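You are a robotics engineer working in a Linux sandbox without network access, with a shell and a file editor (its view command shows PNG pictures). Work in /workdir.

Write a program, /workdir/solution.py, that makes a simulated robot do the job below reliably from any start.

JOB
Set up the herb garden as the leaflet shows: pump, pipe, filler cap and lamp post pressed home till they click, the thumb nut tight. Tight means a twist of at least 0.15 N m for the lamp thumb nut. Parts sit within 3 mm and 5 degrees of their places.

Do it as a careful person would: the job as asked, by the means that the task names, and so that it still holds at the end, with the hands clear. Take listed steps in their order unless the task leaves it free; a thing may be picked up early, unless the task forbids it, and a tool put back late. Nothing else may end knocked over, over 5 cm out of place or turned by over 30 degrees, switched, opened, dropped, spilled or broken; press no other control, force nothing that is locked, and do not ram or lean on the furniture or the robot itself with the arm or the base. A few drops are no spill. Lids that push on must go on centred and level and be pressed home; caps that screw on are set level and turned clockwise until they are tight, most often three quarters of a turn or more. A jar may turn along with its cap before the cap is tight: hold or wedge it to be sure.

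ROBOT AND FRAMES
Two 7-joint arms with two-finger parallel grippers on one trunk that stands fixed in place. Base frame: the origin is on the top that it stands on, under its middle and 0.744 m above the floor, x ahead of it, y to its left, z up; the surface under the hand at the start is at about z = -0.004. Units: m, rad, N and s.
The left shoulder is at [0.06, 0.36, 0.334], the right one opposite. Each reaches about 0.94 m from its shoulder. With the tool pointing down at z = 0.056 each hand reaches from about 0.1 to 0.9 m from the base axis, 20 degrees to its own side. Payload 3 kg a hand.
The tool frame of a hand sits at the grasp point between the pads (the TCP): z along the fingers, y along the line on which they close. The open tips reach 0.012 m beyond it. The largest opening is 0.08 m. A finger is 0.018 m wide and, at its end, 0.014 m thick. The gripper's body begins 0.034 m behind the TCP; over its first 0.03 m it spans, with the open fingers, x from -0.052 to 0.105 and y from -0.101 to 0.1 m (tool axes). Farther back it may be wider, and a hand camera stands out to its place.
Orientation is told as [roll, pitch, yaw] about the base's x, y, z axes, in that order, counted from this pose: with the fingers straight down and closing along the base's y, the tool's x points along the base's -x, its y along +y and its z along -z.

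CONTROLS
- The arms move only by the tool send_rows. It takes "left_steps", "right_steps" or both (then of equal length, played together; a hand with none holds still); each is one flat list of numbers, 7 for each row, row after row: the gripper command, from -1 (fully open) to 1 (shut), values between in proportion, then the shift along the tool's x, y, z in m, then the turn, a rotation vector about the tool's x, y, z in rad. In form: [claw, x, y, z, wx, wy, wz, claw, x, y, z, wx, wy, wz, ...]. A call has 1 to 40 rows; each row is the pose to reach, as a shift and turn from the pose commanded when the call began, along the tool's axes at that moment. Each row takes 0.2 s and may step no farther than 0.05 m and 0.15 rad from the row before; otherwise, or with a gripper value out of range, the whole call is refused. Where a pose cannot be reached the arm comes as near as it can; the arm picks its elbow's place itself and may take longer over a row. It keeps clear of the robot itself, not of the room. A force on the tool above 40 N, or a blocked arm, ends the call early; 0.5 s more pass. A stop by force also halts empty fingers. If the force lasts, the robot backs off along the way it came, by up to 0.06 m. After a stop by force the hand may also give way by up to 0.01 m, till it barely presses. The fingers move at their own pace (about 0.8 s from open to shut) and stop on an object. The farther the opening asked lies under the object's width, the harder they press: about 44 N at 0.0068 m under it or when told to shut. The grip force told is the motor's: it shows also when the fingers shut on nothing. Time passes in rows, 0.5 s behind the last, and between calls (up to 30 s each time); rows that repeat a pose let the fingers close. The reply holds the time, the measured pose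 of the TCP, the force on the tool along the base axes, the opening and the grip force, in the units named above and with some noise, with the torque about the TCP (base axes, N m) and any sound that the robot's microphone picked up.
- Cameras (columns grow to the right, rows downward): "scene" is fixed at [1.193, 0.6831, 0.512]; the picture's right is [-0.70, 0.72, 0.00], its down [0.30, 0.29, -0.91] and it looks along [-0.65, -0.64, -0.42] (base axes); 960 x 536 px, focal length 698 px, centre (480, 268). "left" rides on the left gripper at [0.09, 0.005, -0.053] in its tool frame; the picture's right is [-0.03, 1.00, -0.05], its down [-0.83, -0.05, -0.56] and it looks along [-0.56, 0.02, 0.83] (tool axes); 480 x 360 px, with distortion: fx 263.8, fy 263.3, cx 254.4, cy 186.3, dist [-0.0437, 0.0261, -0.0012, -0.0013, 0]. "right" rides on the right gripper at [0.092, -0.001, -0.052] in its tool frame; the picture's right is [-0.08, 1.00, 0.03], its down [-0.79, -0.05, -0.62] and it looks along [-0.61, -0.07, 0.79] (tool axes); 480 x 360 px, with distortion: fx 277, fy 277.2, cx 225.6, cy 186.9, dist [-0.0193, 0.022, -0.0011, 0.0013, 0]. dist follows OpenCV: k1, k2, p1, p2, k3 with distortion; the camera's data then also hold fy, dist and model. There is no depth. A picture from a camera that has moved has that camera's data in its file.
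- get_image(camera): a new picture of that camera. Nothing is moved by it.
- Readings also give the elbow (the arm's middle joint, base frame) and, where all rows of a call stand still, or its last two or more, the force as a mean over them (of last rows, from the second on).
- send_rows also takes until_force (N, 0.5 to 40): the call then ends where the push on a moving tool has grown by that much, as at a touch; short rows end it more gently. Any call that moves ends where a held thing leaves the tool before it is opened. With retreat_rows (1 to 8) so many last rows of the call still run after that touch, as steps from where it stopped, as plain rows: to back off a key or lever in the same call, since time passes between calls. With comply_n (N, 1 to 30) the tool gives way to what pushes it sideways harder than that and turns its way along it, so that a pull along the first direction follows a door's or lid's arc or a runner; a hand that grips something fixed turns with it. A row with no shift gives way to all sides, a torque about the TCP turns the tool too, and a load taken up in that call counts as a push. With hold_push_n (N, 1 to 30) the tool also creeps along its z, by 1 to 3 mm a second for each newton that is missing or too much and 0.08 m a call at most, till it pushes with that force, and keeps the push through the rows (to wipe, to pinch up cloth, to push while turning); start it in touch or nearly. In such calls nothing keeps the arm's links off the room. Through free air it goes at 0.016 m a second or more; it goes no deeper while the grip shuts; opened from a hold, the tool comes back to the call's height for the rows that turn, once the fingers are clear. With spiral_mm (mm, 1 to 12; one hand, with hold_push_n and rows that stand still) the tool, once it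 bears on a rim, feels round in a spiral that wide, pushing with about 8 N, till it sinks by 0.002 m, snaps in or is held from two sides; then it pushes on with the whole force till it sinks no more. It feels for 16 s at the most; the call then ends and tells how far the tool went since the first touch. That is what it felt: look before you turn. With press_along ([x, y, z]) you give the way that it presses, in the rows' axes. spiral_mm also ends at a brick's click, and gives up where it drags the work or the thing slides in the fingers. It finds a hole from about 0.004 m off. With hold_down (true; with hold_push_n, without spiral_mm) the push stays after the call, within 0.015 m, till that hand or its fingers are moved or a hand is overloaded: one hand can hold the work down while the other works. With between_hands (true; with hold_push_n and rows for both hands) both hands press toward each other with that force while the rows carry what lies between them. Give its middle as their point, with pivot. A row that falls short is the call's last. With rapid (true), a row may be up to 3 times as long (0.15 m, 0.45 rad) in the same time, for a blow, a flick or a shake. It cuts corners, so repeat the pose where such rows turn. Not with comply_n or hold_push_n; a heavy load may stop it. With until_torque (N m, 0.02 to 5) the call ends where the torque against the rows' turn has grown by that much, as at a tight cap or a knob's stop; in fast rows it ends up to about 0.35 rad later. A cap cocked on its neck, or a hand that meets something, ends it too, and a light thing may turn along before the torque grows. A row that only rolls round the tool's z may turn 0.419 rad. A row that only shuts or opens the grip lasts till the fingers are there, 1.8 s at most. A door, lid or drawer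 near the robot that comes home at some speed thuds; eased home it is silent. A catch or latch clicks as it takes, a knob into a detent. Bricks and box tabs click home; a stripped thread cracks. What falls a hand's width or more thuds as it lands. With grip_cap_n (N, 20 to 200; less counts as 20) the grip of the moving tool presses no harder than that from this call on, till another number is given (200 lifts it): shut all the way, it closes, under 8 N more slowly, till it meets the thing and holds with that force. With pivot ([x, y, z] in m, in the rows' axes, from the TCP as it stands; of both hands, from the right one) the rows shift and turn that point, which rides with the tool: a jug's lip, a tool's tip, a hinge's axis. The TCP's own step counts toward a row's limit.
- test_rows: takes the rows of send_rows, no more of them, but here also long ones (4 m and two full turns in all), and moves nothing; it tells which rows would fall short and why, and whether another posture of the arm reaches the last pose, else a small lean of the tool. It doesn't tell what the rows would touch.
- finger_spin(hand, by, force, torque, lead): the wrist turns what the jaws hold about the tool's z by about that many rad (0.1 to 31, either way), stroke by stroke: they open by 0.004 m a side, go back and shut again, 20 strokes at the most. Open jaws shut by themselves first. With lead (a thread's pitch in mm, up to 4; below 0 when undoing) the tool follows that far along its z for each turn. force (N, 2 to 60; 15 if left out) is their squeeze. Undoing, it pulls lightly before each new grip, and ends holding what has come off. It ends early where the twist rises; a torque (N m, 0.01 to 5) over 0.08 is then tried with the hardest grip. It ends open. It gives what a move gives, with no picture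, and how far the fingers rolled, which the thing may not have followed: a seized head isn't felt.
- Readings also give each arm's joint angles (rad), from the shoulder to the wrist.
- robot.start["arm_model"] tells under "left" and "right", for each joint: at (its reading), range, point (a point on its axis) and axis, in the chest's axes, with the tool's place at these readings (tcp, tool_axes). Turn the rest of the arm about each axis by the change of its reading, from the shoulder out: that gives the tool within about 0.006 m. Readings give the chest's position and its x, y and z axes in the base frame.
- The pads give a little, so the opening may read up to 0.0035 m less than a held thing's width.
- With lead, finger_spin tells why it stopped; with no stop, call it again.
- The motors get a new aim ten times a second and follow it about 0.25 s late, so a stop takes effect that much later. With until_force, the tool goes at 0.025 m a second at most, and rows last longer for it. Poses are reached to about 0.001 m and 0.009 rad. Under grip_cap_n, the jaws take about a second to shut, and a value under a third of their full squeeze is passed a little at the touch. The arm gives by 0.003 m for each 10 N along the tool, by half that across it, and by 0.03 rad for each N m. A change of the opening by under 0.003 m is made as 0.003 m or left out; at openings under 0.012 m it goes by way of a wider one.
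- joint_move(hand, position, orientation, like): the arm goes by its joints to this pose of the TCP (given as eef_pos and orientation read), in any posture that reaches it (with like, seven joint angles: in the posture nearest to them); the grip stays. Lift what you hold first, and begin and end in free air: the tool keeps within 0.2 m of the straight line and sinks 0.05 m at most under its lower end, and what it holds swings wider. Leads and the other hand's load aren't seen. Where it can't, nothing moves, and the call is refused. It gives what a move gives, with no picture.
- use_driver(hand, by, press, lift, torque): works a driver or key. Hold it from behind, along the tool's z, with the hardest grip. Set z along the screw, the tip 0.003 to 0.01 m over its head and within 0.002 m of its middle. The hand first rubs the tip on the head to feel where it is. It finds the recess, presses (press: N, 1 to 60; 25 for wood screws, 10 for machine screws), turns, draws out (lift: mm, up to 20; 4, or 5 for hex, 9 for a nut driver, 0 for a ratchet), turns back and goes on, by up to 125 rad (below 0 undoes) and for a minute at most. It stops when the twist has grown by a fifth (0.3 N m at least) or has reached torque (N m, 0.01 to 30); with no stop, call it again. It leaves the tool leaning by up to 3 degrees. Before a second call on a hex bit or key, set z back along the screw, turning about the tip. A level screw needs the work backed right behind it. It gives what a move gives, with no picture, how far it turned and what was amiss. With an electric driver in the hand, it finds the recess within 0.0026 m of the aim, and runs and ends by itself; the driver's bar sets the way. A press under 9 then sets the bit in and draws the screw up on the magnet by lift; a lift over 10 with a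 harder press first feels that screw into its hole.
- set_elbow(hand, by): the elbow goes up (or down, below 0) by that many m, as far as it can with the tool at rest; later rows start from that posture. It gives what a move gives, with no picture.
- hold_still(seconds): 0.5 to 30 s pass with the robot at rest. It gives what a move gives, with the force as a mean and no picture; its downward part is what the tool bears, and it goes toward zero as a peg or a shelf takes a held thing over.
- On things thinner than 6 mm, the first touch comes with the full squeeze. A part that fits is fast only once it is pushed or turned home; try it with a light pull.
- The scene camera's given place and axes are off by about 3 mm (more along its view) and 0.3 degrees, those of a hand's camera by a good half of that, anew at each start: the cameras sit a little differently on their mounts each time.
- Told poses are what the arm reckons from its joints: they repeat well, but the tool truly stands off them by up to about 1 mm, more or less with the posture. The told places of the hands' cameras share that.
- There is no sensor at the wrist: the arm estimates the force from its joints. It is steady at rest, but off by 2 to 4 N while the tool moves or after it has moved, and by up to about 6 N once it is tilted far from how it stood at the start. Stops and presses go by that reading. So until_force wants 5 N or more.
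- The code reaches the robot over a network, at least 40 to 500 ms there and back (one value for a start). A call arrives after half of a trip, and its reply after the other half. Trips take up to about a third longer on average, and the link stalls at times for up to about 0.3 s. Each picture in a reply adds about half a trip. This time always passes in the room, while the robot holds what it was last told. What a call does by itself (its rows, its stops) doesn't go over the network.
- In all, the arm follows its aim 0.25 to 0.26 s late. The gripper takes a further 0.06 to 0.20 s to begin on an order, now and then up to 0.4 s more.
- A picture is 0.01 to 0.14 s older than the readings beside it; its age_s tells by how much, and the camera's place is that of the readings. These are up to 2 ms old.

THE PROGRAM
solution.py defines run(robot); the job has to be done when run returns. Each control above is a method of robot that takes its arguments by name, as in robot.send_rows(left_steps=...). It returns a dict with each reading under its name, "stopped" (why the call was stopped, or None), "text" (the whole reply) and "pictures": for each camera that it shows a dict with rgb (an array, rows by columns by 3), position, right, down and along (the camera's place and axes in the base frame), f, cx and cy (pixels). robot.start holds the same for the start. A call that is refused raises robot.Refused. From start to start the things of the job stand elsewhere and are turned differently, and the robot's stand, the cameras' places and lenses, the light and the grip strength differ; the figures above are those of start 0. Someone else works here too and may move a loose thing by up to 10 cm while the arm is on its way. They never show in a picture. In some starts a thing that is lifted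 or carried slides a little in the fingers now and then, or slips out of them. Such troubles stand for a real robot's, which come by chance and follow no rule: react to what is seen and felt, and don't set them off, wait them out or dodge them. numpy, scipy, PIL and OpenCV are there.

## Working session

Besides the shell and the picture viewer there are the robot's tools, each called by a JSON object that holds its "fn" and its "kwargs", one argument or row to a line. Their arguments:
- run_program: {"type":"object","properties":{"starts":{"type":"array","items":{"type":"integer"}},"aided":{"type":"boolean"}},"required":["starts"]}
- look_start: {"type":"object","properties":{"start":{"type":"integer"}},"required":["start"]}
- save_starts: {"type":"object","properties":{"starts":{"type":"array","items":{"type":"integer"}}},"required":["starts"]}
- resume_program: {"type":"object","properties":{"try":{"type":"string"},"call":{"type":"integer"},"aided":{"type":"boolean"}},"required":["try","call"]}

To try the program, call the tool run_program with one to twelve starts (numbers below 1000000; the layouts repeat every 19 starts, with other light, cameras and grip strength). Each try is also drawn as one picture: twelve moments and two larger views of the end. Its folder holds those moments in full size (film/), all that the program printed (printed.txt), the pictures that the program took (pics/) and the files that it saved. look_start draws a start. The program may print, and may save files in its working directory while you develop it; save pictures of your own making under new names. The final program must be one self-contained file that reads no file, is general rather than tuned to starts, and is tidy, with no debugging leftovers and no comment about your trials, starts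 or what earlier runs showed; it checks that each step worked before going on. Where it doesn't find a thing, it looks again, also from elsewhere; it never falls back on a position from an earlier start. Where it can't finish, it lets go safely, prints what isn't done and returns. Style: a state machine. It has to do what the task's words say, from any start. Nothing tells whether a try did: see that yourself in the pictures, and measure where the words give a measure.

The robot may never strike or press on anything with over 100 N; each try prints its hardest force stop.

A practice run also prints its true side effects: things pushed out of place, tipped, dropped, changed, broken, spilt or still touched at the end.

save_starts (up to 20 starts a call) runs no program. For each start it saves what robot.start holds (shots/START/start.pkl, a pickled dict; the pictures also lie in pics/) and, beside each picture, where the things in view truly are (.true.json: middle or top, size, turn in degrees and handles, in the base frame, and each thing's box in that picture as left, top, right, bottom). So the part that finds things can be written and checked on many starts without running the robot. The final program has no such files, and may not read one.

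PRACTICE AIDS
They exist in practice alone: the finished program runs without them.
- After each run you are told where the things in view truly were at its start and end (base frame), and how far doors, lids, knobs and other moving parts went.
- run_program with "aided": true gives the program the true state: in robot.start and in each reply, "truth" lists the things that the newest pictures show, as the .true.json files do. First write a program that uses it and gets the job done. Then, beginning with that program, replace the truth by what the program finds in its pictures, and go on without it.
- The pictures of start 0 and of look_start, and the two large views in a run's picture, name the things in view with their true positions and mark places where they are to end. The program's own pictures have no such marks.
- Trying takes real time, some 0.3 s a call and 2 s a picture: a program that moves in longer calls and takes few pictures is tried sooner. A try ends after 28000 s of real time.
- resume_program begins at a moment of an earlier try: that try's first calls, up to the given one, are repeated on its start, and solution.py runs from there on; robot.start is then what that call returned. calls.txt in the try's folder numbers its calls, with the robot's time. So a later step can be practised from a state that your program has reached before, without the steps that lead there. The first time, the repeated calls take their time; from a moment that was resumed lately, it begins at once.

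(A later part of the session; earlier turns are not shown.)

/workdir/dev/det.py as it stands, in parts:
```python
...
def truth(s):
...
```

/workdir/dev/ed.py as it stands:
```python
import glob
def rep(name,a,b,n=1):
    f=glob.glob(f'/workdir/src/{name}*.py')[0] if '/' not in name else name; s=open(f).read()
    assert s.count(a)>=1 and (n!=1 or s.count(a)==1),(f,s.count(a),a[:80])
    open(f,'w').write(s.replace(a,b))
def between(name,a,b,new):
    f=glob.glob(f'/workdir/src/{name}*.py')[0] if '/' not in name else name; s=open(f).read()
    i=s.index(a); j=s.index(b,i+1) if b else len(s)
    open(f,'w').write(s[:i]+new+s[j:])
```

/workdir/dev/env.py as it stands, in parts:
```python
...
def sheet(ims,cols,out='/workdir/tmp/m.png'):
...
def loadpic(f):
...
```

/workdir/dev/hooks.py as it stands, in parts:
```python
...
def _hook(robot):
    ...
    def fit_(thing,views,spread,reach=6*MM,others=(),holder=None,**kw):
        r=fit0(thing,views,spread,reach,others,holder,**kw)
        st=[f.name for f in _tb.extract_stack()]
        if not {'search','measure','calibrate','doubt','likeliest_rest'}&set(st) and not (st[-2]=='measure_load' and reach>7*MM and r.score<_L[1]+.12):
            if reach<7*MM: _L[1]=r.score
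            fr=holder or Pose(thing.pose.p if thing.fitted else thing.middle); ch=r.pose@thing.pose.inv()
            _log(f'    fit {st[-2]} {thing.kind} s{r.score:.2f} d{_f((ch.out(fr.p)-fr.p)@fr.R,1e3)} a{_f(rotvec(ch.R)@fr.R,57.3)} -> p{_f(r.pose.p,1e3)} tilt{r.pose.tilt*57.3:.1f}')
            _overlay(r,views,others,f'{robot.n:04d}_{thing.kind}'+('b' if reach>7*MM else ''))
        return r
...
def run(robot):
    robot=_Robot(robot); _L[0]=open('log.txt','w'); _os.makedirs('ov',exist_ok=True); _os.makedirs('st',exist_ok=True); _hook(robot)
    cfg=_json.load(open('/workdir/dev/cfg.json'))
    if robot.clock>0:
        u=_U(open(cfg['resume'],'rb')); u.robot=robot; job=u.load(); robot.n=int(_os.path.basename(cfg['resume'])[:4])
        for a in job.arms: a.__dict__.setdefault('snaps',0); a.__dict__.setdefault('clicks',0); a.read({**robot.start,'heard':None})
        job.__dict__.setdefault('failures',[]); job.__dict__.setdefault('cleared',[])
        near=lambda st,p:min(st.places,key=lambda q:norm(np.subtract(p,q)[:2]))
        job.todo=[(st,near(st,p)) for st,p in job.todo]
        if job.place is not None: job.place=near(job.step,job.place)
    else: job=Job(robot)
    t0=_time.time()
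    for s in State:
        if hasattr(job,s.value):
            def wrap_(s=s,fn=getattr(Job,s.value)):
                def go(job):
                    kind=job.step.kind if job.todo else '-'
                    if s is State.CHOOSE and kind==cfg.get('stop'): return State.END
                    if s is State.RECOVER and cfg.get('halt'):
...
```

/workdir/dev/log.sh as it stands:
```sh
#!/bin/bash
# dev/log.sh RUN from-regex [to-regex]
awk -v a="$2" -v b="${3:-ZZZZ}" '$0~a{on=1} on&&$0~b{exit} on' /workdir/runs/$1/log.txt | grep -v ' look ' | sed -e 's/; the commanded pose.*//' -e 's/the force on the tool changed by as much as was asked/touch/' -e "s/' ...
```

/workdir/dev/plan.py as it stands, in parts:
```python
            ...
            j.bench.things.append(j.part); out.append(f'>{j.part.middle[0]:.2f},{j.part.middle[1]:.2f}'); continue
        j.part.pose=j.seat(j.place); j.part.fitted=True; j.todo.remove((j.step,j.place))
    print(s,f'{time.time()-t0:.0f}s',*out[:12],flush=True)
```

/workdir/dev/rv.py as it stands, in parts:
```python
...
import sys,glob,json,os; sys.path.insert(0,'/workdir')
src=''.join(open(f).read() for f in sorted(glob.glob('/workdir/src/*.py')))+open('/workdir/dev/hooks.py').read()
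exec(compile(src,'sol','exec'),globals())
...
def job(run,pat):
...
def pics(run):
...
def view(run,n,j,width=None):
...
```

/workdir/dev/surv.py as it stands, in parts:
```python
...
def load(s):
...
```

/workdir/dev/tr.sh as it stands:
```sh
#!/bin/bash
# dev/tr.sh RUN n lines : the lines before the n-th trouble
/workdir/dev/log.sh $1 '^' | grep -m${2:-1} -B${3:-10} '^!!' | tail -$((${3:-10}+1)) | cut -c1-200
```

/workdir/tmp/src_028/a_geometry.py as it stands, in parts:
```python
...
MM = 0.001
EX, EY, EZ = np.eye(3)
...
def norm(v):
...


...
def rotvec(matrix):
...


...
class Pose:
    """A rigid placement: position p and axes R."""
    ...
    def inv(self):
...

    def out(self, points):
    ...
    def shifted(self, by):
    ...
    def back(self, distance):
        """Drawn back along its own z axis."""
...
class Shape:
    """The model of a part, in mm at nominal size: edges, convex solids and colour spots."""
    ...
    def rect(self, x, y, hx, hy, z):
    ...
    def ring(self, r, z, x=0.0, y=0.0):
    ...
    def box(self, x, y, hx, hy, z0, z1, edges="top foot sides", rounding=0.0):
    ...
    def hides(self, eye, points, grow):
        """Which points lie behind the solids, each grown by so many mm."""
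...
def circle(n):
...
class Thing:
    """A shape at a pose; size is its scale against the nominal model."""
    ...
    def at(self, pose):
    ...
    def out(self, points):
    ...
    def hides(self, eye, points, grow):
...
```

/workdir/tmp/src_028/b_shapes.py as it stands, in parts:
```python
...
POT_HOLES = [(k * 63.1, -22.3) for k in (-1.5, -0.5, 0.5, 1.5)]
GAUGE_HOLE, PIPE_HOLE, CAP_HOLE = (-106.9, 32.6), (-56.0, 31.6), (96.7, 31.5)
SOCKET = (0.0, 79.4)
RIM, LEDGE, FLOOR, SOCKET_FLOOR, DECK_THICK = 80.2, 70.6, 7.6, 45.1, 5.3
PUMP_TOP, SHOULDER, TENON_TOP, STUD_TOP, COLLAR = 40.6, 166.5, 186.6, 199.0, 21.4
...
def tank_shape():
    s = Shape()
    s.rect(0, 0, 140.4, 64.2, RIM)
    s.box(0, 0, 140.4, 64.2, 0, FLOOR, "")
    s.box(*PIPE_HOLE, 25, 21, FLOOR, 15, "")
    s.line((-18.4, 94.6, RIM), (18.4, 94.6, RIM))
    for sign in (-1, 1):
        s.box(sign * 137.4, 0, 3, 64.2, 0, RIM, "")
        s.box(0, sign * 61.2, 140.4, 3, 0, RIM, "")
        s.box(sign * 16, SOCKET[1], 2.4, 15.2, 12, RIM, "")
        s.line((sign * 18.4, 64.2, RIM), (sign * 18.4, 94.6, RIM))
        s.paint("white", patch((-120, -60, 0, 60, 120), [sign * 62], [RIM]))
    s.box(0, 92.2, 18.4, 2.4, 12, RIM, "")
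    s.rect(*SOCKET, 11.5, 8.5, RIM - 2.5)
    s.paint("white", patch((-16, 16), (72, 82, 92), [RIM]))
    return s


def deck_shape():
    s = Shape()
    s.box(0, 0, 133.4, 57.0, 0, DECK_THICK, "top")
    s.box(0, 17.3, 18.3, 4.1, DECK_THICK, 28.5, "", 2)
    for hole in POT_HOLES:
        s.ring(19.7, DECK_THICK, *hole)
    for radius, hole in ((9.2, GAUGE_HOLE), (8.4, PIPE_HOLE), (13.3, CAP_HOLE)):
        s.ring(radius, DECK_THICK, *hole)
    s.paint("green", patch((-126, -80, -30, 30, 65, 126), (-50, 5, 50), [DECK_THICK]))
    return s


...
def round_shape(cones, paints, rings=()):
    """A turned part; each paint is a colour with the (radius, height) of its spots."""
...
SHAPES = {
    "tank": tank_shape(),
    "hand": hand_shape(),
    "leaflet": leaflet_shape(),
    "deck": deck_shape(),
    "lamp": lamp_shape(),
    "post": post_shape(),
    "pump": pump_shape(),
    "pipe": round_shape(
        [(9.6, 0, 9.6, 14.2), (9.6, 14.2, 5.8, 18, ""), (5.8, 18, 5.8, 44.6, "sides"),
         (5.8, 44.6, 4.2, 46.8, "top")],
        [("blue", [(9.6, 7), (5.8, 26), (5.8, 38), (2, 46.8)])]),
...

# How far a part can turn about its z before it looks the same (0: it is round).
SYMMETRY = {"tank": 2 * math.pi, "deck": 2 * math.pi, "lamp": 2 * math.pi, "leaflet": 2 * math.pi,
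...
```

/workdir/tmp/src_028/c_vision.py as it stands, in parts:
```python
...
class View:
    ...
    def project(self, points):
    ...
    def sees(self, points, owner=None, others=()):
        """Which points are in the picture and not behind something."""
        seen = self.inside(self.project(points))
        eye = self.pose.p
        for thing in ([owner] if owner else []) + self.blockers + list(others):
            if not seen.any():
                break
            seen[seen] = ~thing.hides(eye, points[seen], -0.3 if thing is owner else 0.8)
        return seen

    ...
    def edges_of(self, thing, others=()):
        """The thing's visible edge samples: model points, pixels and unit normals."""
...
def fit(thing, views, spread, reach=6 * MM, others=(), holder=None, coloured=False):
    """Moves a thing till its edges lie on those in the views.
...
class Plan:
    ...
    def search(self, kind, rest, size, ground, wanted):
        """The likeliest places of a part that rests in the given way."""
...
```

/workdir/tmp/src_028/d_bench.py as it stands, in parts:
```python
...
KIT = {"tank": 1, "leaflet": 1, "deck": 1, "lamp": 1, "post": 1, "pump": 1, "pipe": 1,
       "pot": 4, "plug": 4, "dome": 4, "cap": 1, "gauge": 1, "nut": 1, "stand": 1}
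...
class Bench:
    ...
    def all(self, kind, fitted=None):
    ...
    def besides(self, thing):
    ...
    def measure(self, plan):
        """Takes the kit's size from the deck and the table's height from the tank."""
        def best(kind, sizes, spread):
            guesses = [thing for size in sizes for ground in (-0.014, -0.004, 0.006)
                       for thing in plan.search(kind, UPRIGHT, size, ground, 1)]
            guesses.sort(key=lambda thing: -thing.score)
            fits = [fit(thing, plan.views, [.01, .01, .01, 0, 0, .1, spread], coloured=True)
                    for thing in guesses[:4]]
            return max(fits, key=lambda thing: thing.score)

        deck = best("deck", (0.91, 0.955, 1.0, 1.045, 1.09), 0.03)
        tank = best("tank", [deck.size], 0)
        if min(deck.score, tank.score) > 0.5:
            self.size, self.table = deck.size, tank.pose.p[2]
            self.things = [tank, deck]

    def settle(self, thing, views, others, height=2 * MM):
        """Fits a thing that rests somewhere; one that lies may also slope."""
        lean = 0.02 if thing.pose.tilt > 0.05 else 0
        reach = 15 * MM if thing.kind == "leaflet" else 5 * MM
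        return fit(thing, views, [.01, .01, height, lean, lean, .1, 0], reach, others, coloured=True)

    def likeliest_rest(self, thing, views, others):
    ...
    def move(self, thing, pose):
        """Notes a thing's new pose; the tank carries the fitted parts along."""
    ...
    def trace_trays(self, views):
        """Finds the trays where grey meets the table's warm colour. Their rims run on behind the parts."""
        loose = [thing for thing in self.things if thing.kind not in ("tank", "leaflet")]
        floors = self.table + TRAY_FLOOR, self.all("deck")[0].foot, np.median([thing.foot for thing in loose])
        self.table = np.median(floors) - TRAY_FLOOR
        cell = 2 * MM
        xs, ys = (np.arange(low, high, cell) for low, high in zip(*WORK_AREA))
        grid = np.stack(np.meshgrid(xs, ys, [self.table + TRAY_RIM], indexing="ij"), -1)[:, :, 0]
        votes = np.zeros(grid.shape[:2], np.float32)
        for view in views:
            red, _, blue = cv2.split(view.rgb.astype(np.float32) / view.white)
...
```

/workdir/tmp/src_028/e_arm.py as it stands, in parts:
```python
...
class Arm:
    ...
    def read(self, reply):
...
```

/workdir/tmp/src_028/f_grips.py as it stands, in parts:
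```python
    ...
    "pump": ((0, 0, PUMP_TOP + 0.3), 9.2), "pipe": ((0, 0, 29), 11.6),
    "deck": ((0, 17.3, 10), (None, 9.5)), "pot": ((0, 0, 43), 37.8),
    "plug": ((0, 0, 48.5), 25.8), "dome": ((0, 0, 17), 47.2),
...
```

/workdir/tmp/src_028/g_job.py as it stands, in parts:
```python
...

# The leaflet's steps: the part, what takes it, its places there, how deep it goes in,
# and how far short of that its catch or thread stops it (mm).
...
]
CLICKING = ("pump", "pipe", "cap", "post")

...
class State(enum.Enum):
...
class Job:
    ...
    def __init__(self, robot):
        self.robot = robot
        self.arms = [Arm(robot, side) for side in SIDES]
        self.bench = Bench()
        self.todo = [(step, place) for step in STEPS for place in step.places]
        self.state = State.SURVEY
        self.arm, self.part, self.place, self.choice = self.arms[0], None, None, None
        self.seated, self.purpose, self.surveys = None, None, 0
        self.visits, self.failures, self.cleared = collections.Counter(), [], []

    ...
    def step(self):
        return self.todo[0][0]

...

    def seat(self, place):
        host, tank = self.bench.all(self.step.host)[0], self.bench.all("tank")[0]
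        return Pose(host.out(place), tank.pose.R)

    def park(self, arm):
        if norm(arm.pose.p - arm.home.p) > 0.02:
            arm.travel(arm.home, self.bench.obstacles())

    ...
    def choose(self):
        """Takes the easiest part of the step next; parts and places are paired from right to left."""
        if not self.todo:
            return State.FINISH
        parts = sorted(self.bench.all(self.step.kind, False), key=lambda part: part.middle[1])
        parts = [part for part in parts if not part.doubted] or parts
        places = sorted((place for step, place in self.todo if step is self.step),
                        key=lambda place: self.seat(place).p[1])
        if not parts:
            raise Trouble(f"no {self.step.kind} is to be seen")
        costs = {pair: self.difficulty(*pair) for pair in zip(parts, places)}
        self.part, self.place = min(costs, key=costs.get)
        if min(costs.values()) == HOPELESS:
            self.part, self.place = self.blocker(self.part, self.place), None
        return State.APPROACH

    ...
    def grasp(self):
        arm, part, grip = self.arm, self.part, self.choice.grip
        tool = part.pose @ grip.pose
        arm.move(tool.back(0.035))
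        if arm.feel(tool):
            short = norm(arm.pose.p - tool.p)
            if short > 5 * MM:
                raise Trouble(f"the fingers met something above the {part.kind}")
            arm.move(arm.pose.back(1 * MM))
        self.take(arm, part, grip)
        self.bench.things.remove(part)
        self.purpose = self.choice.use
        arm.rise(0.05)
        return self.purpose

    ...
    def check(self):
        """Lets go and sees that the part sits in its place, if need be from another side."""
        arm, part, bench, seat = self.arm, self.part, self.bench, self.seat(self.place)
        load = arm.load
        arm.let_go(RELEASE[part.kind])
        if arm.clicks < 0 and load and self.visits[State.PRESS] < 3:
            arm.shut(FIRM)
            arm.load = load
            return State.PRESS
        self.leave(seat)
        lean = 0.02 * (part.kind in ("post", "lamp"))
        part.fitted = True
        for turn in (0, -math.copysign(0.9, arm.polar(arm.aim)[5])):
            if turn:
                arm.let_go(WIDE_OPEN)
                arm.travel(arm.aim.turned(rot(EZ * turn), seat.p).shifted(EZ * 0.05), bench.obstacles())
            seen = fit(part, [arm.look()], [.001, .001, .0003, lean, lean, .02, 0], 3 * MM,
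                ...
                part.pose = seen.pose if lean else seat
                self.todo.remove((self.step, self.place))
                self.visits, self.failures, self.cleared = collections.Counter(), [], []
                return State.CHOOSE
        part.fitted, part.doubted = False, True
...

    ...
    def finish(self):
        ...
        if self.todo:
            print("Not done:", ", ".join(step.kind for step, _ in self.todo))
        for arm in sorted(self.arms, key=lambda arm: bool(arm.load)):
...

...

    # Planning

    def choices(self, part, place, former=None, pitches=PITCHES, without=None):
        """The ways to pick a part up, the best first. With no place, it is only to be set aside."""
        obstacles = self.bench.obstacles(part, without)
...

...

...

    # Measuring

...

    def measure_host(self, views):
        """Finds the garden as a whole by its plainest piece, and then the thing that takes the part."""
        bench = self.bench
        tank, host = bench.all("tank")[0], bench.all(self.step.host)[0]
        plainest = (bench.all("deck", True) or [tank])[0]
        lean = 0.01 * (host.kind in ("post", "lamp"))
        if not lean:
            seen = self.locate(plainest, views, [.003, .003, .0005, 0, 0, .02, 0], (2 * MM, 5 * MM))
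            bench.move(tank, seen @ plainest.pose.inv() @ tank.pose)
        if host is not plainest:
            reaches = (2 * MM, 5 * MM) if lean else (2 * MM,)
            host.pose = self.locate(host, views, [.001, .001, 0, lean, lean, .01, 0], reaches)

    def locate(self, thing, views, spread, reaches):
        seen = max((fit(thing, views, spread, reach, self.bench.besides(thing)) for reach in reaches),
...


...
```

```bash
cd /workdir && cat > tmp/p.py <<'E'
from ed import *
import re
# shapes
rep('b','''    s.box(*PIPE_HOLE, 25, 21, FLOOR, 15, "")
''','')
rep('b','''def deck_shape():''','''def bay_shape():
    s = Shape()
    s.box(0, 0, 26, 22.7, 1.5, 7.4, "outline")
    return s


def opening_shape(*outlines):
    """The mouth of a hole: each outline is a radius or two half sides."""
    s = Shape()
    for outline in outlines:
        if np.isscalar(outline):
            s.ring(outline, 0)
        else:
            s.rect(0, 0, *outline)
    s.skin = np.array([-10 * EZ])
    return s


def deck_shape():''')
rep('b','''    "deck": deck_shape(),
''','''    "deck": deck_shape(),
    "bay": bay_shape(),
    "socket": opening_shape((18.4, 15.2, 0), (11.5, 8.5, -2.5)),
    "pot hole": opening_shape(19.7),
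    "cap hole": opening_shape(13.3),
    "gauge hole": opening_shape(9.2),
''')
rep('b','''# How far a part can turn''','''# The places in the tank and the deck that take other parts.
OPENINGS = {
    "tank": [("bay", (*PIPE_HOLE, FLOOR)), ("socket", (*SOCKET, RIM))],
    "deck": [("cap hole", (*CAP_HOLE, DECK_THICK)), ("gauge hole", (*GAUGE_HOLE, DECK_THICK))]
    + [("pot hole", (*hole, DECK_THICK)) for hole in POT_HOLES],
}

# How far a part can turn''')
rep('d','''            self.things = [tank, deck]
''','''            self.things = [tank, deck]
            self.note_openings(tank)

    def note_openings(self, thing):
        for kind, place in OPENINGS.get(thing.kind, ()):
            self.things.append(Thing(kind, Pose(thing.out(place), thing.pose.R), thing.size))
            self.things[-1].fitted = True
''')
rep('d','''thing.kind not in ("tank", "leaflet")]''','''thing.kind not in ("tank", "leaflet") and not thing.fitted]''')
between('g','''# The leaflet's steps''','CLICKING =','''# The leaflet's steps: the part, what takes it, how high its foot comes in that, how deep
# it goes in, and how far short of that its catch or thread stops it (mm).
Step = collections.namedtuple("Step", "kind host foot depth catch")
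STEPS = [
    Step("pump", "bay", 0, 11, 2.2),
    Step("pipe", "pump", PUMP_TOP, 9.4, 3),
    Step("deck", "tank", LEDGE, 20, 0),
    Step("pot", "pot hole", -38.9, 39.4, 0),
    Step("plug", "pot", 4.5, 45.5, 0),
    Step("dome", "pot", 41.2, 23, 0),
    Step("cap", "cap hole", -9, 9, 2.5),
    Step("gauge", "gauge hole", -56, 56, 0),
    Step("post", "socket", -35.1, 35.1, 2.5),
    Step("lamp", "post", SHOULDER, STUD_TOP - SHOULDER, 0),
    Step("nut", "lamp", COLLAR - 1.2, STUD_TOP - SHOULDER - COLLAR + 1.2, 7),
]
''')
rep('b','RIM, LEDGE, FLOOR, SOCKET_FLOOR, DECK_THICK = 80.2, 70.6, 7.6, 45.1, 5.3','RIM, LEDGE, FLOOR, DECK_THICK = 80.2, 70.6, 7.6, 5.3')
rep('g','[(step, place) for step in STEPS for place in step.places]','[step for step in STEPS for _ in range(KIT[step.kind])]')
rep('g','return self.todo[0][0]','return self.todo[0]')
between('g','    def seat(self, place):','    def park','''    def seat(self, host):
        return Pose(host.out(EZ * self.step.foot), self.bench.all("tank")[0].pose.R)

''')
between('g','        places = sorted((place for','        if not parts:','''        hosts = sorted((host for host in self.bench.all(self.step.host) if (self.step, host) not in self.done),
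                       key=lambda host: host.pose.p[1])
''')
rep('g','zip(parts, places)','zip(parts, hosts)')
rep('g','parts and places are paired','parts and seats are paired')
rep('g','''                self.todo.remove((self.step, self.place))
''','''                bench.note_openings(part)
                self.done.append((self.todo.pop(0), self.place))
''')
rep('g','        self.state = State.SURVEY\n','        self.state, self.done = State.SURVEY, []\n')
rep('g','step.kind for step, _ in self.todo','step.kind for step in self.todo')
rep('g','With no place, it','With no host, it')
f='/workdir/src/g_job.py'; s=open(f).read()
s=s.replace('self.place','self.host')
i=s.index('    # Planning'); k=s.index('    # Measuring')
s=s[:i]+re.sub(r'\bplace\b','host',s[i:k])+s[k:]
open(f,'w').write(s)
between('g','    def measure_host','    def locate','''    def measure_host(self, views):
        """Finds the garden as a whole by its plainest piece, and then the thing that takes the part."""
        bench, host, tank = self.bench, self.host, self.bench.all("tank")[0]
        plainest = (bench.all("deck", True) or [tank])[0]
        lean = 0.01 * (host.kind in ("post", "lamp"))
        if not lean:
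            height = 0 if bench.all("pot", True) else 0.0005  # the pots hide the holes that tell it
            seen = self.locate(plainest, views, [.003, .003, height, 0, 0, .02, 0], (2 * MM, 5 * MM))
            bench.move(tank, seen @ plainest.pose.inv() @ tank.pose)
        if host is not plainest:
            reaches = (2 * MM, 5 * MM) if lean else (2 * MM,)
            host.pose = self.locate(host, views, [.001, .001, 0, lean, lean, .01, 0], reaches)

''')
between('/workdir/dev/hooks.py',"        near=lambda st,p","    else: job=Job","")
rep('/workdir/dev/hooks.py','job.place','job.host')
rep('/workdir/dev/hooks.py',"fit {st[-2]} ","fit {st[-2].replace(\"<genexpr>\",\"host\")} ")
rep('/workdir/dev/plan.py','j.todo.remove((j.step,j.place))','j.bench.note_openings(j.part); j.done.append((j.todo.pop(0),j.host))')
rep('/workdir/dev/plan.py','j.place','j.host',0)
E
dev/py tmp/p.py; grep -n "host" src/g_job.py | sed -n 1,60p | cut -c1-150 | tail -32; cat dev/masks.py | head -30
cat > tmp/t.py <<'E'
from rv import *
ims=[]
for r in sorted(glob.glob('/workdir/runs/027_*')):
  r=os.path.basename(r); P=pics(r)
  for kind,hk,base in (('post','socket','tank'),('cap','cap hole','deck'),('gauge','gauge hole','deck')):
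    fs=sorted(glob.glob(f'/workdir/runs/{r}/st/*insert_{kind}*')); cs=sorted(glob.glob(f'/workdir/runs/{r}/st/*check_{kind}*'))
    if not cs: continue
    f=os.path.basename(fs[-1]); n=int(f[:4]); j=job(r,f); j2=job(r,os.path.basename(cs[0]))
    b=j.bench.all(base)[0]; j.bench.note_openings(b); h=j.bench.all(hk)[0]
    views=[j.arm.view(loadpic(P[k][1])) for k in (n-2,n)]; end=j2.arm.pose@j2.arm.load.pose
    for d in ((0,0,0),(.0012,-.0012,0),(-.0012,.0012,0)):
        q=fit(h.at(h.pose.shifted(d)),views,[.001,.001,0,0,0,.01,0],2*MM,j.bench.besides(h))
        print(r[-2:],kind,f'{q.score:.2f}',((q.pose.p-end.p)@b.pose.R*1e3)[:2],end=' | ')
    print(((h.pose.p-end.p)@b.pose.R*1e3)[:2])
    if kind=='post':
      for v in views:
        c=v.project(h.pose.p); hh=60
        M=np.array([[180/hh,0,180-180/hh*c[0]],[0,180/hh,180-180/hh*c[1]]]); im=cv2.warpAffine(v.rgb,M,(360,360),flags=cv2.INTER_CUBIC)
        for p in v.edges_of(q,j.bench.besides(h))[1]: cv2.circle(im,tuple((M@[*p,1]).round().astype(int).tolist()),1,(255,0,255),-1)
        ims.append(im)
sheet(ims,3)
E
dev/py tmp/t.py
```

```text
83:    def seat(self, host):
84:        return Pose(host.out(EZ * self.step.foot), self.bench.all("tank")[0].pose.R)
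146:        hosts = sorted((host for host in self.bench.all(self.step.host) if (self.step, host) not in self.done),
147:                       key=lambda host: host.pose.p[1])
150:        costs = {pair: self.difficulty(*pair) for pair in zip(parts, hosts)}
151:        self.part, self.host = min(costs, key=costs.get)
153:            self.part, self.host = self.blocker(self.part, self.host), None
160:            choices = self.choices(part, self.host, self.choice if views else None)
240:        _, turn = self.best_seating(arm, arm.load, arm.width, self.host, obstacles)
245:                tool = tool.shifted(self.seat(self.host).R @ (0, -0.15, 0.08))  # to see past the deck
252:            self.measure_host(views)
301:        arm, part, bench, seat = self.arm, self.part, self.bench, self.seat(self.host)
320:                self.done.append((self.todo.pop(0), self.host))
356:    def choices(self, part, host, former=None, pitches=PITCHES, without=None):
357:        """The ways to pick a part up, the best first. With no host, it is only to be set aside."""
373:                if host and grip.style == "side":
375:                elif host and grip.style == "top" and not (part.kind == "nut" and grip.cost):
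378:                        onward[key] = self.best_seating(arm, part.at(grip.pose.inv()), grip.width, host, obstacles)
386:    def difficulty(self, part, host, **limits):
387:        return min((choice.cost for choice in self.choices(part, host, **limits)), default=HOPELESS)
389:    def blocker(self, part, host):
397:        costs = {thing: cost + self.difficulty(part, host, without=thing) + 100 * gaps[thing]
419:                cost = arm.strain(tool, obstacles) + 3 * way + 30 * ramp(way, 0.16, 0.08) * (not self.host)
427:            cost += self.difficulty(there, self.host, pitches=[0]) if self.host else 0
432:    def best_seating(self, arm, load, width, host, obstacles):
434:        seat, tank = self.seat(host), self.bench.all("tank")[0]
447:        return self.seat(self.host) @ turn @ self.arm.load.pose.inv()
496:    def measure_host(self, views):
498:        bench, host, tank = self.bench, self.host, self.bench.all("tank")[0]
500:        lean = 0.01 * (host.kind in ("post", "lamp"))
505:        if host is not plainest:
507:            host.pose = self.locate(host, views, [.001, .001, 0, lean, lean, .01, 0], reaches)
import sys; sys.path.insert(0,'/workdir/dev')
from det import *
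def bench(s):
    B=Bench(); B.size,B.table,B.rims,B.tray_spots=pickle.load(open(f'/workdir/tmp/bench{s}.pkl','rb'))
    B.things=[Thing(k,Pose(p,R),z) for k,p,R,z,_ in pickle.load(open(f'/workdir/tmp/got{s}.pkl','rb'))]
    return B
if __name__=='__main__':
  ims=[]
  for s in range(19):
    views,st,info=load(s); self=bench(s)
    cell = 2 * MM
    xs, ys = (np.arange(low, high, cell) for low, high in zip(*WORK_AREA))
    grid = np.stack(np.meshgrid(xs, ys, [self.table + TRAY_RIM], indexing="ij"), -1)[:, :, 0]
    votes = np.zeros(grid.shape[:2], np.float32)
    for view in views:
        red, _, blue = cv2.split(view.rgb.astype(np.float32) / view.white)
        vote = 1 - 2 * ramp((red - blue) / (red + blue + 20), 0.03, 0.13)
        for thing in self.things:
            hull = cv2.convexHull(view.project(thing.skin()).astype(np.int32))
            cv2.fillConvexPoly(vote, hull, 0)
            cv2.polylines(vote, [hull], True, 0, 7)
        votes += sample(vote * view.unblocked(), view.project(grid))
    np.save(f'/workdir/tmp/votes{s}.npy',votes)
    im=np.zeros(votes.shape+(3,),np.uint8); im[votes>.5]=(150,150,160); im[votes<-.5]=(130,70,30)
    for t in self.things:
        q=((t.skin()[:,:2]-WORK_AREA[0])/cell).astype(int); q=q[(q>=0).all(1)&(q<votes.shape).all(1)]
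        im[q[:,0],q[:,1]]={'post':(255,0,255),'pipe':(0,128,255),'pump':(255,255,0),'lamp':(255,255,255),'leaflet':(0,60,90),'nut':(255,0,0)}.get(t.kind,(0,200,0))
    im=cv2.resize(im,None,fx=.55,fy=.55,interpolation=cv2.INTER_AREA); cv2.putText(im,str(s),(3,20),0,.7,(255,255,0),2); ims.append(im)
  sheet(ims,4)
34 post 0.82 [0.44 0.82] | 34 post 0.79 [0.07 0.72] | 34 post 0.80 [0.84 0.92] | [0.5  1.18]
34 cap 0.00 [0.1  0.03] | 34 cap 0.00 [-1.27 -0.97] | 34 cap 0.00 [1.47 1.03] | [0.1  0.03]
34 gauge 0.00 [-0.63 -0.05] | 34 gauge 0.00 [-2.   -1.05] | 34 gauge 0.00 [0.75 0.94] | [-0.63 -0.05]
38 post 0.71 [-0.02 -1.29] | 38 post 0.78 [ 0.8  -1.21] | 38 post 0.67 [-0.49 -1.33] | [-0.16 -0.99]
38 cap 0.00 [-0.24 -0.53] | 38 cap 0.00 [1.13 0.48] | 38 cap 0.00 [-1.61 -1.54] | [-0.24 -0.53]
38 gauge 0.00 [-0.4  -0.81] | 38 gauge 0.00 [0.96 0.21] | 38 gauge 0.00 [-1.75 -1.84] | [-0.4  -0.81]
39 post 0.81 [ 1.37 -0.57] | 39 post 0.81 [ 1.24 -0.73] | 39 post 0.78 [ 1.41 -0.38] | [ 1.24 -0.25]
39 cap 0.00 [0.47 0.52] | 39 cap 0.00 [-0.59 -0.8 ] | 39 cap 0.00 [1.54 1.84] | [0.47 0.52]
39 gauge 0.00 [0.74 0.89] | 39 gauge 0.00 [-0.31 -0.44] | 39 gauge 0.00 [1.8  2.22] | [0.74 0.89]
```

View /workdir/tmp/m.png

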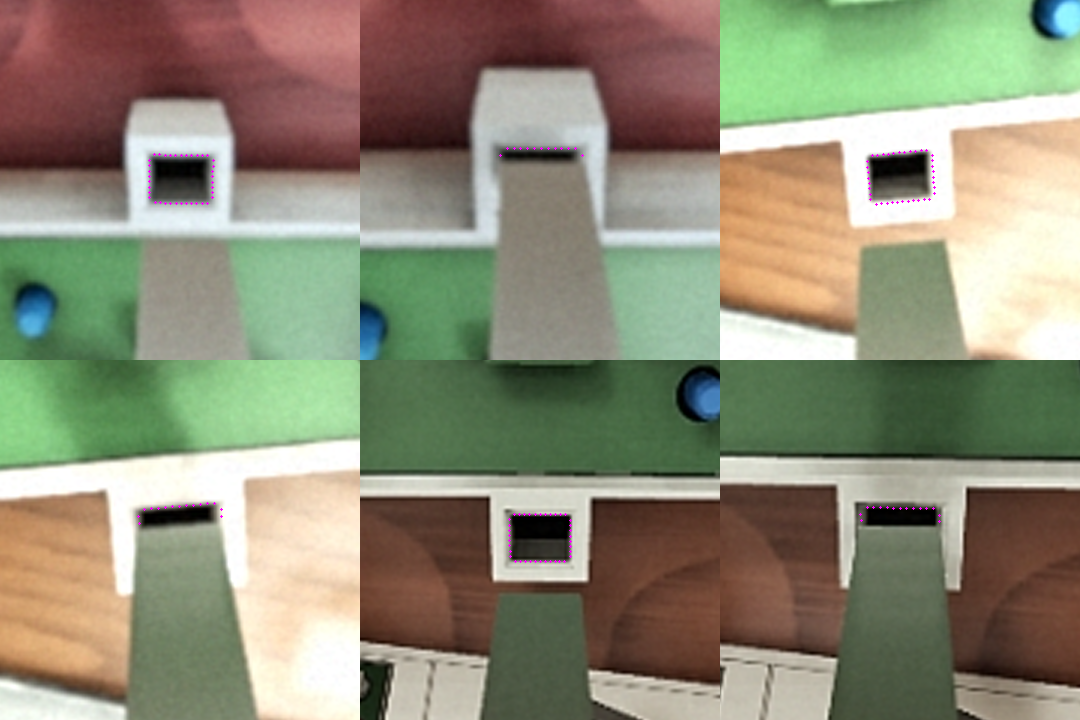

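```bash
cd /workdir && cat > tmp/p.py <<'E'
from ed import *
rep('c','''            seen[seen] = ~thing.hides(eye, points[seen], -0.3 if thing is owner else 0.8)
''','''            bears_them = owner and (thing is owner or thing.kind in OPENINGS and not owner.shape.solids)
            seen[seen] = ~thing.hides(eye, points[seen], -0.3 if bears_them else 0.8)
''')
rep('/workdir/dev/masks.py',"    return B\n","    B.note_openings(B.all('tank')[0]); return B\n")
E
dev/py tmp/p.py; dev/py tmp/t.py; cat > tmp/t2.py <<'E'
import re,glob,json,numpy as np,collections
# per grasp: foot error vs truth, width difference, load z shift
R=collections.defaultdict(list)
names={'pot':'net pot','dome':'sprouting dome'}
for r in sorted(glob.glob('/workdir/runs/02[78]_*')):
    T=dict(json.loads(l) for l in open(r+'/truth.jsonl')); out=[]
    for l in open(r+'/log.txt'):
        if ' look ' in l: n=int(l.split()[0]); side=l.split()[2]
        m=re.search(r'fit settle (\w+) s([\d.]+).*-> p\((.*?)\)',l)
        if m: k,p=m[1],np.array(eval(m[3]))
        if l.startswith('GRASP') and k in names:
            t=min((x for x in T[n] if x['name']==names[k]),key=lambda x:np.linalg.norm(np.array(x['centre'])*1e3-p))
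            R[k].append(p[2]-t['foot_top_z'][0]*1e3)
for k,v in R.items(): print(k,len(v),np.mean(v).round(2),np.std(v).round(2),np.min(v).round(1),np.max(v).round(1))
E
python3 tmp/t2.py; for r in runs/02[78]_*; do awk '/^CARRY pot/{on=1} on&&/fit load/{printf "%s ",$5; on=0}' $r/log.txt; echo; done | sed 's/d([^,]*,[^,]*,//g; s/)//g' | tr '\n' '|'
```

```text
34 post 0.71 [0.26 1.01] | 34 post 0.70 [0.22 0.95] | 34 post 0.71 [0.32 1.04] | [0.5  1.18]
34 cap 0.78 [0.38 0.11] | 34 cap 0.77 [0.31 0.07] | 34 cap 0.79 [0.44 0.16] | [0.1  0.03]
34 gauge 0.71 [-0.69  0.1 ] | 34 gauge 0.69 [-0.92 -0.05] | 34 gauge 0.70 [-0.47  0.26] | [-0.63 -0.05]
38 post 0.64 [ 0.39 -1.18] | 38 post 0.63 [ 0.51 -1.1 ] | 38 post 0.65 [ 0.24 -1.24] | [-0.16 -0.99]
38 cap 0.76 [-0.67 -0.7 ] | 38 cap 0.75 [-0.61 -0.67] | 38 cap 0.75 [-0.74 -0.74] | [-0.24 -0.53]
38 gauge 0.78 [-0.04 -0.95] | 38 gauge 0.78 [ 0.07 -0.82] | 38 gauge 0.78 [-0.13 -1.06] | [-0.4  -0.81]
39 post 0.71 [ 1.17 -0.29] | 39 post 0.71 [ 1.14 -0.36] | 39 post 0.71 [ 1.2  -0.23] | [ 1.24 -0.25]
39 cap 0.83 [0.45 0.52] | 39 cap 0.82 [0.41 0.47] | 39 cap 0.83 [0.49 0.57] | [0.47 0.52]
39 gauge 0.80 [1.3  0.98] | 39 gauge 0.79 [1.23 0.9 ] | 39 gauge 0.81 [1.38 1.06] | [0.74 0.89]
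pot 49 -0.18 0.62 -1.3 1.2
dome 35 -0.65 0.37 -1.3 0.2
||||||||||||
```

```bash
cd /workdir && cat > tmp/p.py <<'E'
from ed import *
rep('f','"pot": ((0, 0, 43), 37.8)','"pot": ((0, 0, 43.6), 37.8)')
rep('g','''        tool = part.pose @ grip.pose
        arm.move(tool.back(0.035))''','''        shallower = min(len(self.failures), 2) * MM * (grip.style == "top")  # to clear a flange
        tool = (part.pose @ grip.pose).back(shallower)
        arm.move(tool.back(0.035))''')
E
dev/py tmp/p.py; cat > dev/slides.py <<'E'
import re,glob,sys,numpy as np
for r in sorted(glob.glob(f'/workdir/runs/{sys.argv[1]}_*')):
    for l in open(r+'/log.txt'):
        if ' look ' in l: n=l.split()[0]
        m=re.search(r'fit (measure_load|hand_over) (\w+) s([\d.]+) d\((.*?)\) a\((.*?)\)',l)
        if m and (np.abs(eval(m[4])).max()>2 or np.abs(eval(m[5])).max()>3): print(r[-11:],n,m[0][4:])
E
python3 dev/slides.py '02[5-8]'
```

```text
025_start23 59 hand_over pipe s0.61 d(-0.2,0.6,2.0) a(-0.0,-7.7,-0.1)
025_start23 61 hand_over pipe s0.61 d(2.2,-0.0,-0.4) a(0.0,-1.5,-0.1)
025_start23 211 measure_load pot s0.68 d(-2.1,-0.1,2.7) a(0.0,-0.2,-0.0)
025_start29 80 hand_over pump s0.59 d(5.1,0.5,-3.7) a(-0.2,3.2,0.1)
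025_start29 231 measure_load pot s0.47 d(-1.1,0.1,1.2) a(-0.0,-3.1,-0.0)
027_start38 454 measure_load nut s0.49 d(-0.0,-0.0,-1.5) a(0.0,3.1,0.0)
027_start39 126 measure_load pot s0.53 d(-0.0,-0.0,0.6) a(0.0,-3.1,0.0)
027_start39 126 measure_load pot s0.53 d(0.2,-0.0,0.4) a(-0.0,-3.1,-0.0)
027_start39 128 measure_load pot s0.54 d(-0.0,0.0,0.9) a(-0.0,-3.1,-0.0)
027_start39 128 measure_load pot s0.54 d(-0.1,0.0,0.9) a(-0.0,-3.1,-0.0)
027_start39 150 measure_load pot s0.47 d(-0.0,-0.0,0.4) a(0.0,-3.1,0.0)
027_start39 150 measure_load pot s0.48 d(-0.2,-0.0,0.7) a(0.0,-3.1,0.0)
027_start39 338 measure_load dome s0.63 d(0.8,-0.1,-1.3) a(0.0,-3.1,0.0)
028_start25 107 measure_load deck s0.88 d(-0.1,0.1,6.3) a(-0.0,-0.0,0.0)
028_start25 107 measure_load deck s0.88 d(-0.1,0.1,6.3) a(-0.0,-0.0,0.0)
028_start25 107 measure_load deck s0.88 d(-0.1,0.1,6.3) a(-0.0,-0.0,0.0)
028_start25 277 measure_load plug s0.68 d(-2.0,-0.0,1.8) a(-0.0,3.7,0.0)
028_start25 279 measure_load plug s0.65 d(-1.8,-0.1,1.3) a(0.0,3.5,-0.0)
028_start26 77 measure_load pump s0.72 d(-0.0,-0.1,-0.2) a(0.0,-0.0,-10.5)
028_start26 179 measure_load pot s0.65 d(-2.1,-0.1,1.2) a(0.0,-0.5,-0.0)
028_start26 377 measure_load dome s0.63 d(-0.0,-0.0,2.8) a(-0.0,0.0,0.0)
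028_start26 377 measure_load dome s0.63 d(-0.0,-0.0,2.9) a(-0.0,0.1,-0.0)
028_start26 377 measure_load dome s0.63 d(-0.1,-0.0,2.9) a(-0.0,0.0,-0.0)
028_start27 270 measure_load plug s0.39 d(-1.1,0.2,2.5) a(-0.0,-1.1,-0.0)
028_start28 132 measure_load pot s0.28 d(-0.0,-0.0,-3.7) a(0.0,0.0,0.0)
028_start28 132 measure_load pot s0.41 d(-0.0,-0.1,-2.5) a(0.0,-4.1,0.0)
028_start28 132 measure_load pot s0.48 d(-2.4,-0.0,-2.0) a(0.0,-1.6,0.0)
028_start28 353 measure_load dome s0.46 d(1.2,-0.0,-2.7) a(-0.0,-0.8,-0.0)
028_start30 135 measure_load pot s0.50 d(-0.8,-0.1,1.0) a(0.0,-3.1,0.0)
028_start30 181 measure_load pot s0.50 d(-0.0,0.0,0.1) a(-0.0,-3.3,-0.0)
028_start31 45 measure_load pump s0.70 d(-0.0,-0.0,2.3) a(0.0,-0.0,1.1)
028_start31 45 measure_load pump s0.76 d(-0.0,-0.2,2.8) a(0.0,-0.9,0.3)
028_start31 45 measure_load pump s0.78 d(-0.8,-0.2,3.2) a(0.0,-0.1,0.0)
028_start62 265 measure_load plug s0.62 d(-0.0,0.1,-0.4) a(-0.0,3.6,0.0)
028_start62 265 measure_load plug s0.66 d(-0.8,0.1,0.1) a(-0.0,3.7,0.0)
028_start62 267 measure_load plug s0.56 d(-2.0,0.1,1.0) a(-0.0,3.5,0.0)
```

```bash
cd /workdir && cat > tmp/t.py <<'E'
from rv import *
ims=[]
for r,n in (('027_start39',126),('028_start28',132),('028_start30',135),('028_start26',179)):
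    for suf in ('_pot.jpg','_potb.jpg'):
        ims.append(np.array(Image.open(f'/workdir/runs/{r}/ov/{n:04d}{suf}'))[330:710,300:680])
    T=dict(json.loads(l) for l in open(f'/workdir/runs/{r}/truth.jsonl'))
    print(r,max((x for x in T[n] if x['name']=='net pot'),key=lambda x:x['centre'][2]))
    os.system(f"grep -B1 -A5 '^  {n} look' /workdir/runs/{r}/log.txt | grep -E 'pot|n[0-9]+ ' | cut -c1-130")
sheet(ims,4)
E
dev/py -u tmp/t.py
```

```text
027_start39 {'name': 'net pot', 'centre': [0.48, -0.057, 0.203], 'size': [0.052, 0.05, 0.052], 'yaw': 137.0, 'tilt': 0, 'foot_top_z': [0.177, 0.229]}
  125 t236 R n13  p(479.2,-55.9,234.9) F(1,1,-0) w38.6 g17
    fit measure_load pot s0.41 d(-0.0,-0.1,-0.3) a(0.0,-0.0,0.0) -> p(479.6,-55.6,178.4) tilt0.3
    fit measure_load pot s0.53 d(-0.0,-0.0,0.6) a(0.0,-3.1,0.0) -> p(477.1,-53.8,177.6) tilt3.1
    fit measure_load pot s0.53 d(0.2,-0.0,0.4) a(-0.0,-3.1,-0.0) -> p(477.3,-54.0,177.7) tilt3.0
028_start28 {'name': 'net pot', 'centre': [0.498, 0.009, 0.199], 'size': [0.049, 0.046, 0.049], 'yaw': -109.0, 'tilt': 0, 'foot_top_z': [0.175, 0.224]}
  131 t247 L n13  p(500.8,11.0,227.7) F(1,1,0) w35.0 g17
    fit measure_load pot s0.15 d(0.0,-0.0,0.1) a(0.0,0.0,0.0) -> p(500.8,11.1,173.8) tilt0.3
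    fit measure_load pot s0.28 d(-0.0,-0.0,-3.7) a(0.0,0.0,0.0) -> p(500.8,11.1,177.6) tilt0.3
    fit measure_load pot s0.41 d(-0.0,-0.1,-2.5) a(0.0,-4.1,0.0) -> p(497.6,9.0,176.5) tilt3.8
    fit measure_load pot s0.48 d(-2.4,-0.0,-2.0) a(0.0,-1.6,0.0) -> p(497.5,8.9,175.9) tilt1.3
028_start30 {'name': 'net pot', 'centre': [0.444, 0.008, 0.112], 'size': [0.048, 0.046, 0.048], 'yaw': -171.0, 'tilt': 0, 'foot_top_z': [0.087, 0.136]}
  134 t231 R n5  p(444.6,7.7,141.6) F(2,-1,-1) w35.0 g18
    fit measure_load pot s0.37 d(-0.0,0.1,-0.1) a(-0.0,-0.0,0.0) -> p(444.9,7.0,88.6) tilt0.1
    fit measure_load pot s0.50 d(-0.8,-0.1,1.0) a(0.0,-3.1,0.0) -> p(441.7,8.7,87.5) tilt3.2
INSERT pot call 135 t231 wall380
028_start26 {'name': 'net pot', 'centre': [0.51, -0.13, 0.185], 'size': [0.046, 0.044, 0.046], 'yaw': -10.0, 'tilt': 0, 'foot_top_z': [0.162, 0.208]}
  178 t329 R n12  p(510.2,-130.1,213.7) F(-1,0,-2) w33.3 g17
    fit measure_load pot s0.43 d(-0.0,0.4,-0.1) a(-0.0,-0.0,0.0) -> p(509.6,-130.1,162.0) tilt0.2
    fit measure_load pot s0.65 d(-2.1,-0.1,1.2) a(0.0,-0.5,-0.0) -> p(512.0,-129.6,160.6) tilt0.3
  180 t331 R n5  p(508.2,-131.9,130.7) F(2,0,1) w33.3 g16
```

View /workdir/tmp/m.png

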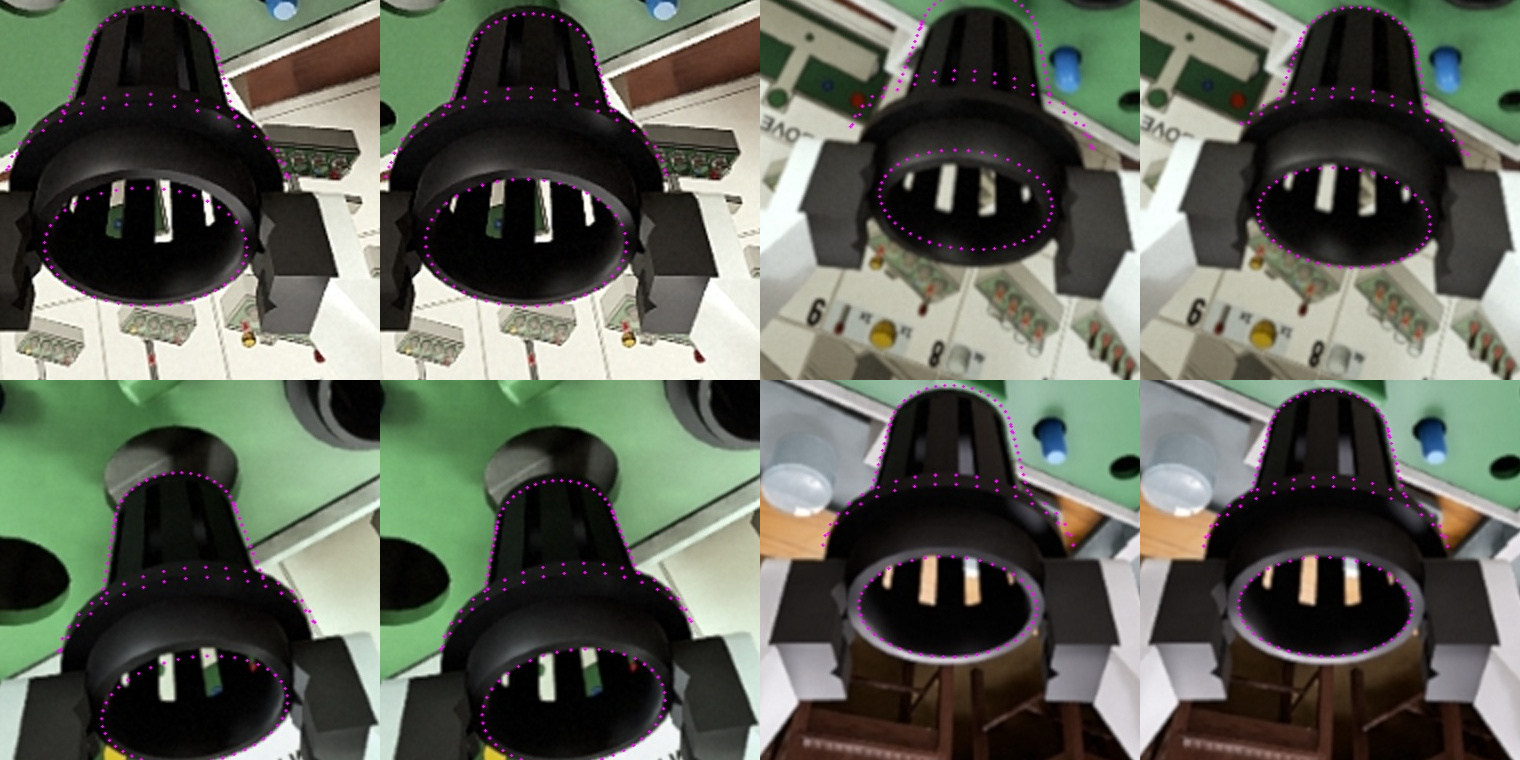

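```bash
cd /workdir && cat > dev/held.py <<'E'
from rv import *
def held(kind,pat='02[78]',step=1):
    D=[]
    for r in sorted(glob.glob(f'/workdir/runs/{pat}_*')):
        r=os.path.basename(r); P=pics(r)
        for f in sorted(glob.glob(f'/workdir/runs/{r}/st/*carry_{kind}*'))[::step]:
            f=os.path.basename(f); n=int(f[:4]); j=job(r,f); ks=[k for k in sorted(P) if k>n]
            if not ks: continue
            v=j.arm.view(loadpic(P[ks[0]][1])); load=v.blockers.pop(); D.append((r,ks[0],v,load))
    return D
E
cat > tmp/t.py <<'E'
from held import *
D=held('pot',step=2)
def mk(p): return round_shape([(p[0],0,p[1],39.4,"foot sides"),(p[2],39.4,p[2],41.6,"top foot"),(p[3],41.6,p[3],p[5],"top")],[],[(p[4],p[5])])
def trial(p,sw=0):
    s=mk(p) if p is not None else SHAPES['pot']; o=[]
    for r,n,v,l in D:
        q=fit(Thing('pot',l.pose,l.size,s),[v],[.001,.0002,.001,0,sw,.001,0],4*MM,holder=v.tool)
        o.append([q.score,*((q.pose.p-l.pose.p)@v.tool.R*1e3),(rotvec(q.pose.R@l.pose.R.T)@v.tool.R)[1]*57.3])
    return np.array(o)
for sw in (0,.05): a=trial(None,sw); print('old',a.mean(0),a.std(0))
p=np.array([15.5,18.8,24.9,18.9,16.3,50]); best=trial(p)[:,0].mean(); print(best)
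for st in (.4,.4,.2):
    for i in range(6):
        for sg in (1,-1):
            q=p.copy(); q[i]+=sg*st; s=trial(q)[:,0].mean()
            if s>best: p,best=q,s; break
print(p,best)
for sw in (0,.05): a=trial(p,sw); print(a.mean(0),a.std(0))
E
time dev/py tmp/t.py; dev/tr.sh 027_start34 1 22
```

```text
old [ 0.57 -0.94 -0.02  0.29 -0.  ] [0.11 0.62 0.08 0.89 0.  ]
old [ 0.6  -1.54 -0.02  0.31 -0.96] [0.09 0.59 0.08 0.77 0.71]
0.6337521292399654
[15.1 18.  24.5 18.9 16.3 50.6] 0.6738263297981717
[ 0.67 -1.02 -0.06  1.37 -0.  ] [0.05 0.31 0.08 0.36 0.  ]
[ 0.68 -1.13 -0.06  1.35 -0.23] [0.05 0.31 0.09 0.37 0.18]
GRASP pot call 138 t237 wall368
    choice right cost1.2 carry w39.7 open54 gc0.0 tool(685.9,-223.5,58.5) polar(0.21,0.64,0.06,0.00,0.00,0.05)
  139 t238 R n3  p(685.4,-223.1,93.2) F(-0,-0,-2) w53.4 g0.1
  140 t241 R n9 {uf: 6} p(685.8,-223.8,58.6) F(-2,-1,-0) w53.4 g0
  141 t242 R n2 {grip_cap_n: 20} p(685.8,-223.8,58.7) F(-2,-1,-0) w39.4 g19
  142 t244 R n4  p(685.5,-223.2,108.7) F(-1,-1,-2) w39.4 g19
CARRY pot call 142 t244 wall378
  143 t246 R n11  p(541.2,-78.4,234.1) F(0,-2,-2) w39.4 g19
    fit load pot s0.43 d(0,0.2,-0.2) a(0,0,0) -> p(541.3,-78.1,176.7) tilt0.1
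    fit load pot s0.61 d(-1.7,0.2,1.0) a(0,-0.4,0) -> p(542.5,-76.4,175.6) tilt0.5
    fit host tank s0.89 d(0.5,-0.3,1.7) a(0,0,0.2) -> p(504.2,16.6,-2.5)
    fit host deck s0.77 d(-0.1,0,0) a(0,0,0.1) -> p(503.7,16.4,72.3)
  145 t248 R n5  p(541.5,-79.7,152.0) F(-1,-1,-1) w39.4 g19
    fit load pot s0.53 d(0,0.1,0) a(0,0,0) -> p(542.4,-78.4,93.5) tilt0.1
    fit host tank s0.87 d(0.1,-0.1,0) a(0,0,0) -> p(504.2,16.5,-2.4)
    fit host deck s0.78 d(0,-0.1,0) a(0,0,0) -> p(503.8,16.2,72.4)
INSERT pot call 146 t248 wall389
    seated(541.8,-80.0,95.4) polar(0.53,0.56,0.10,-0.00,0.01,-0.37) seat(542.7,-78.3,37.0)
  147 t250 R n3  p(541.5,-79.8,141.6) F(-0,-1,-0) w39.4 g18
  148 t252 R n8 {uf: 6} p(542.3,-79.6,131.2) F(0,-0,0) w39.4 g18
  149 t255 R n10 {uf: 6} p(542.4,-79.9,102.4) F(-1,-2,-1) w39.4 g19
  150 t257 R n9 {uf: 6} p(542.8,-79.5,94.0) F(1,-1,4) w39.7 g19
!! TROUBLE the pot did not go into its seat
real	0m11.800s
user	0m11.836s
sys	0m0.086s
```

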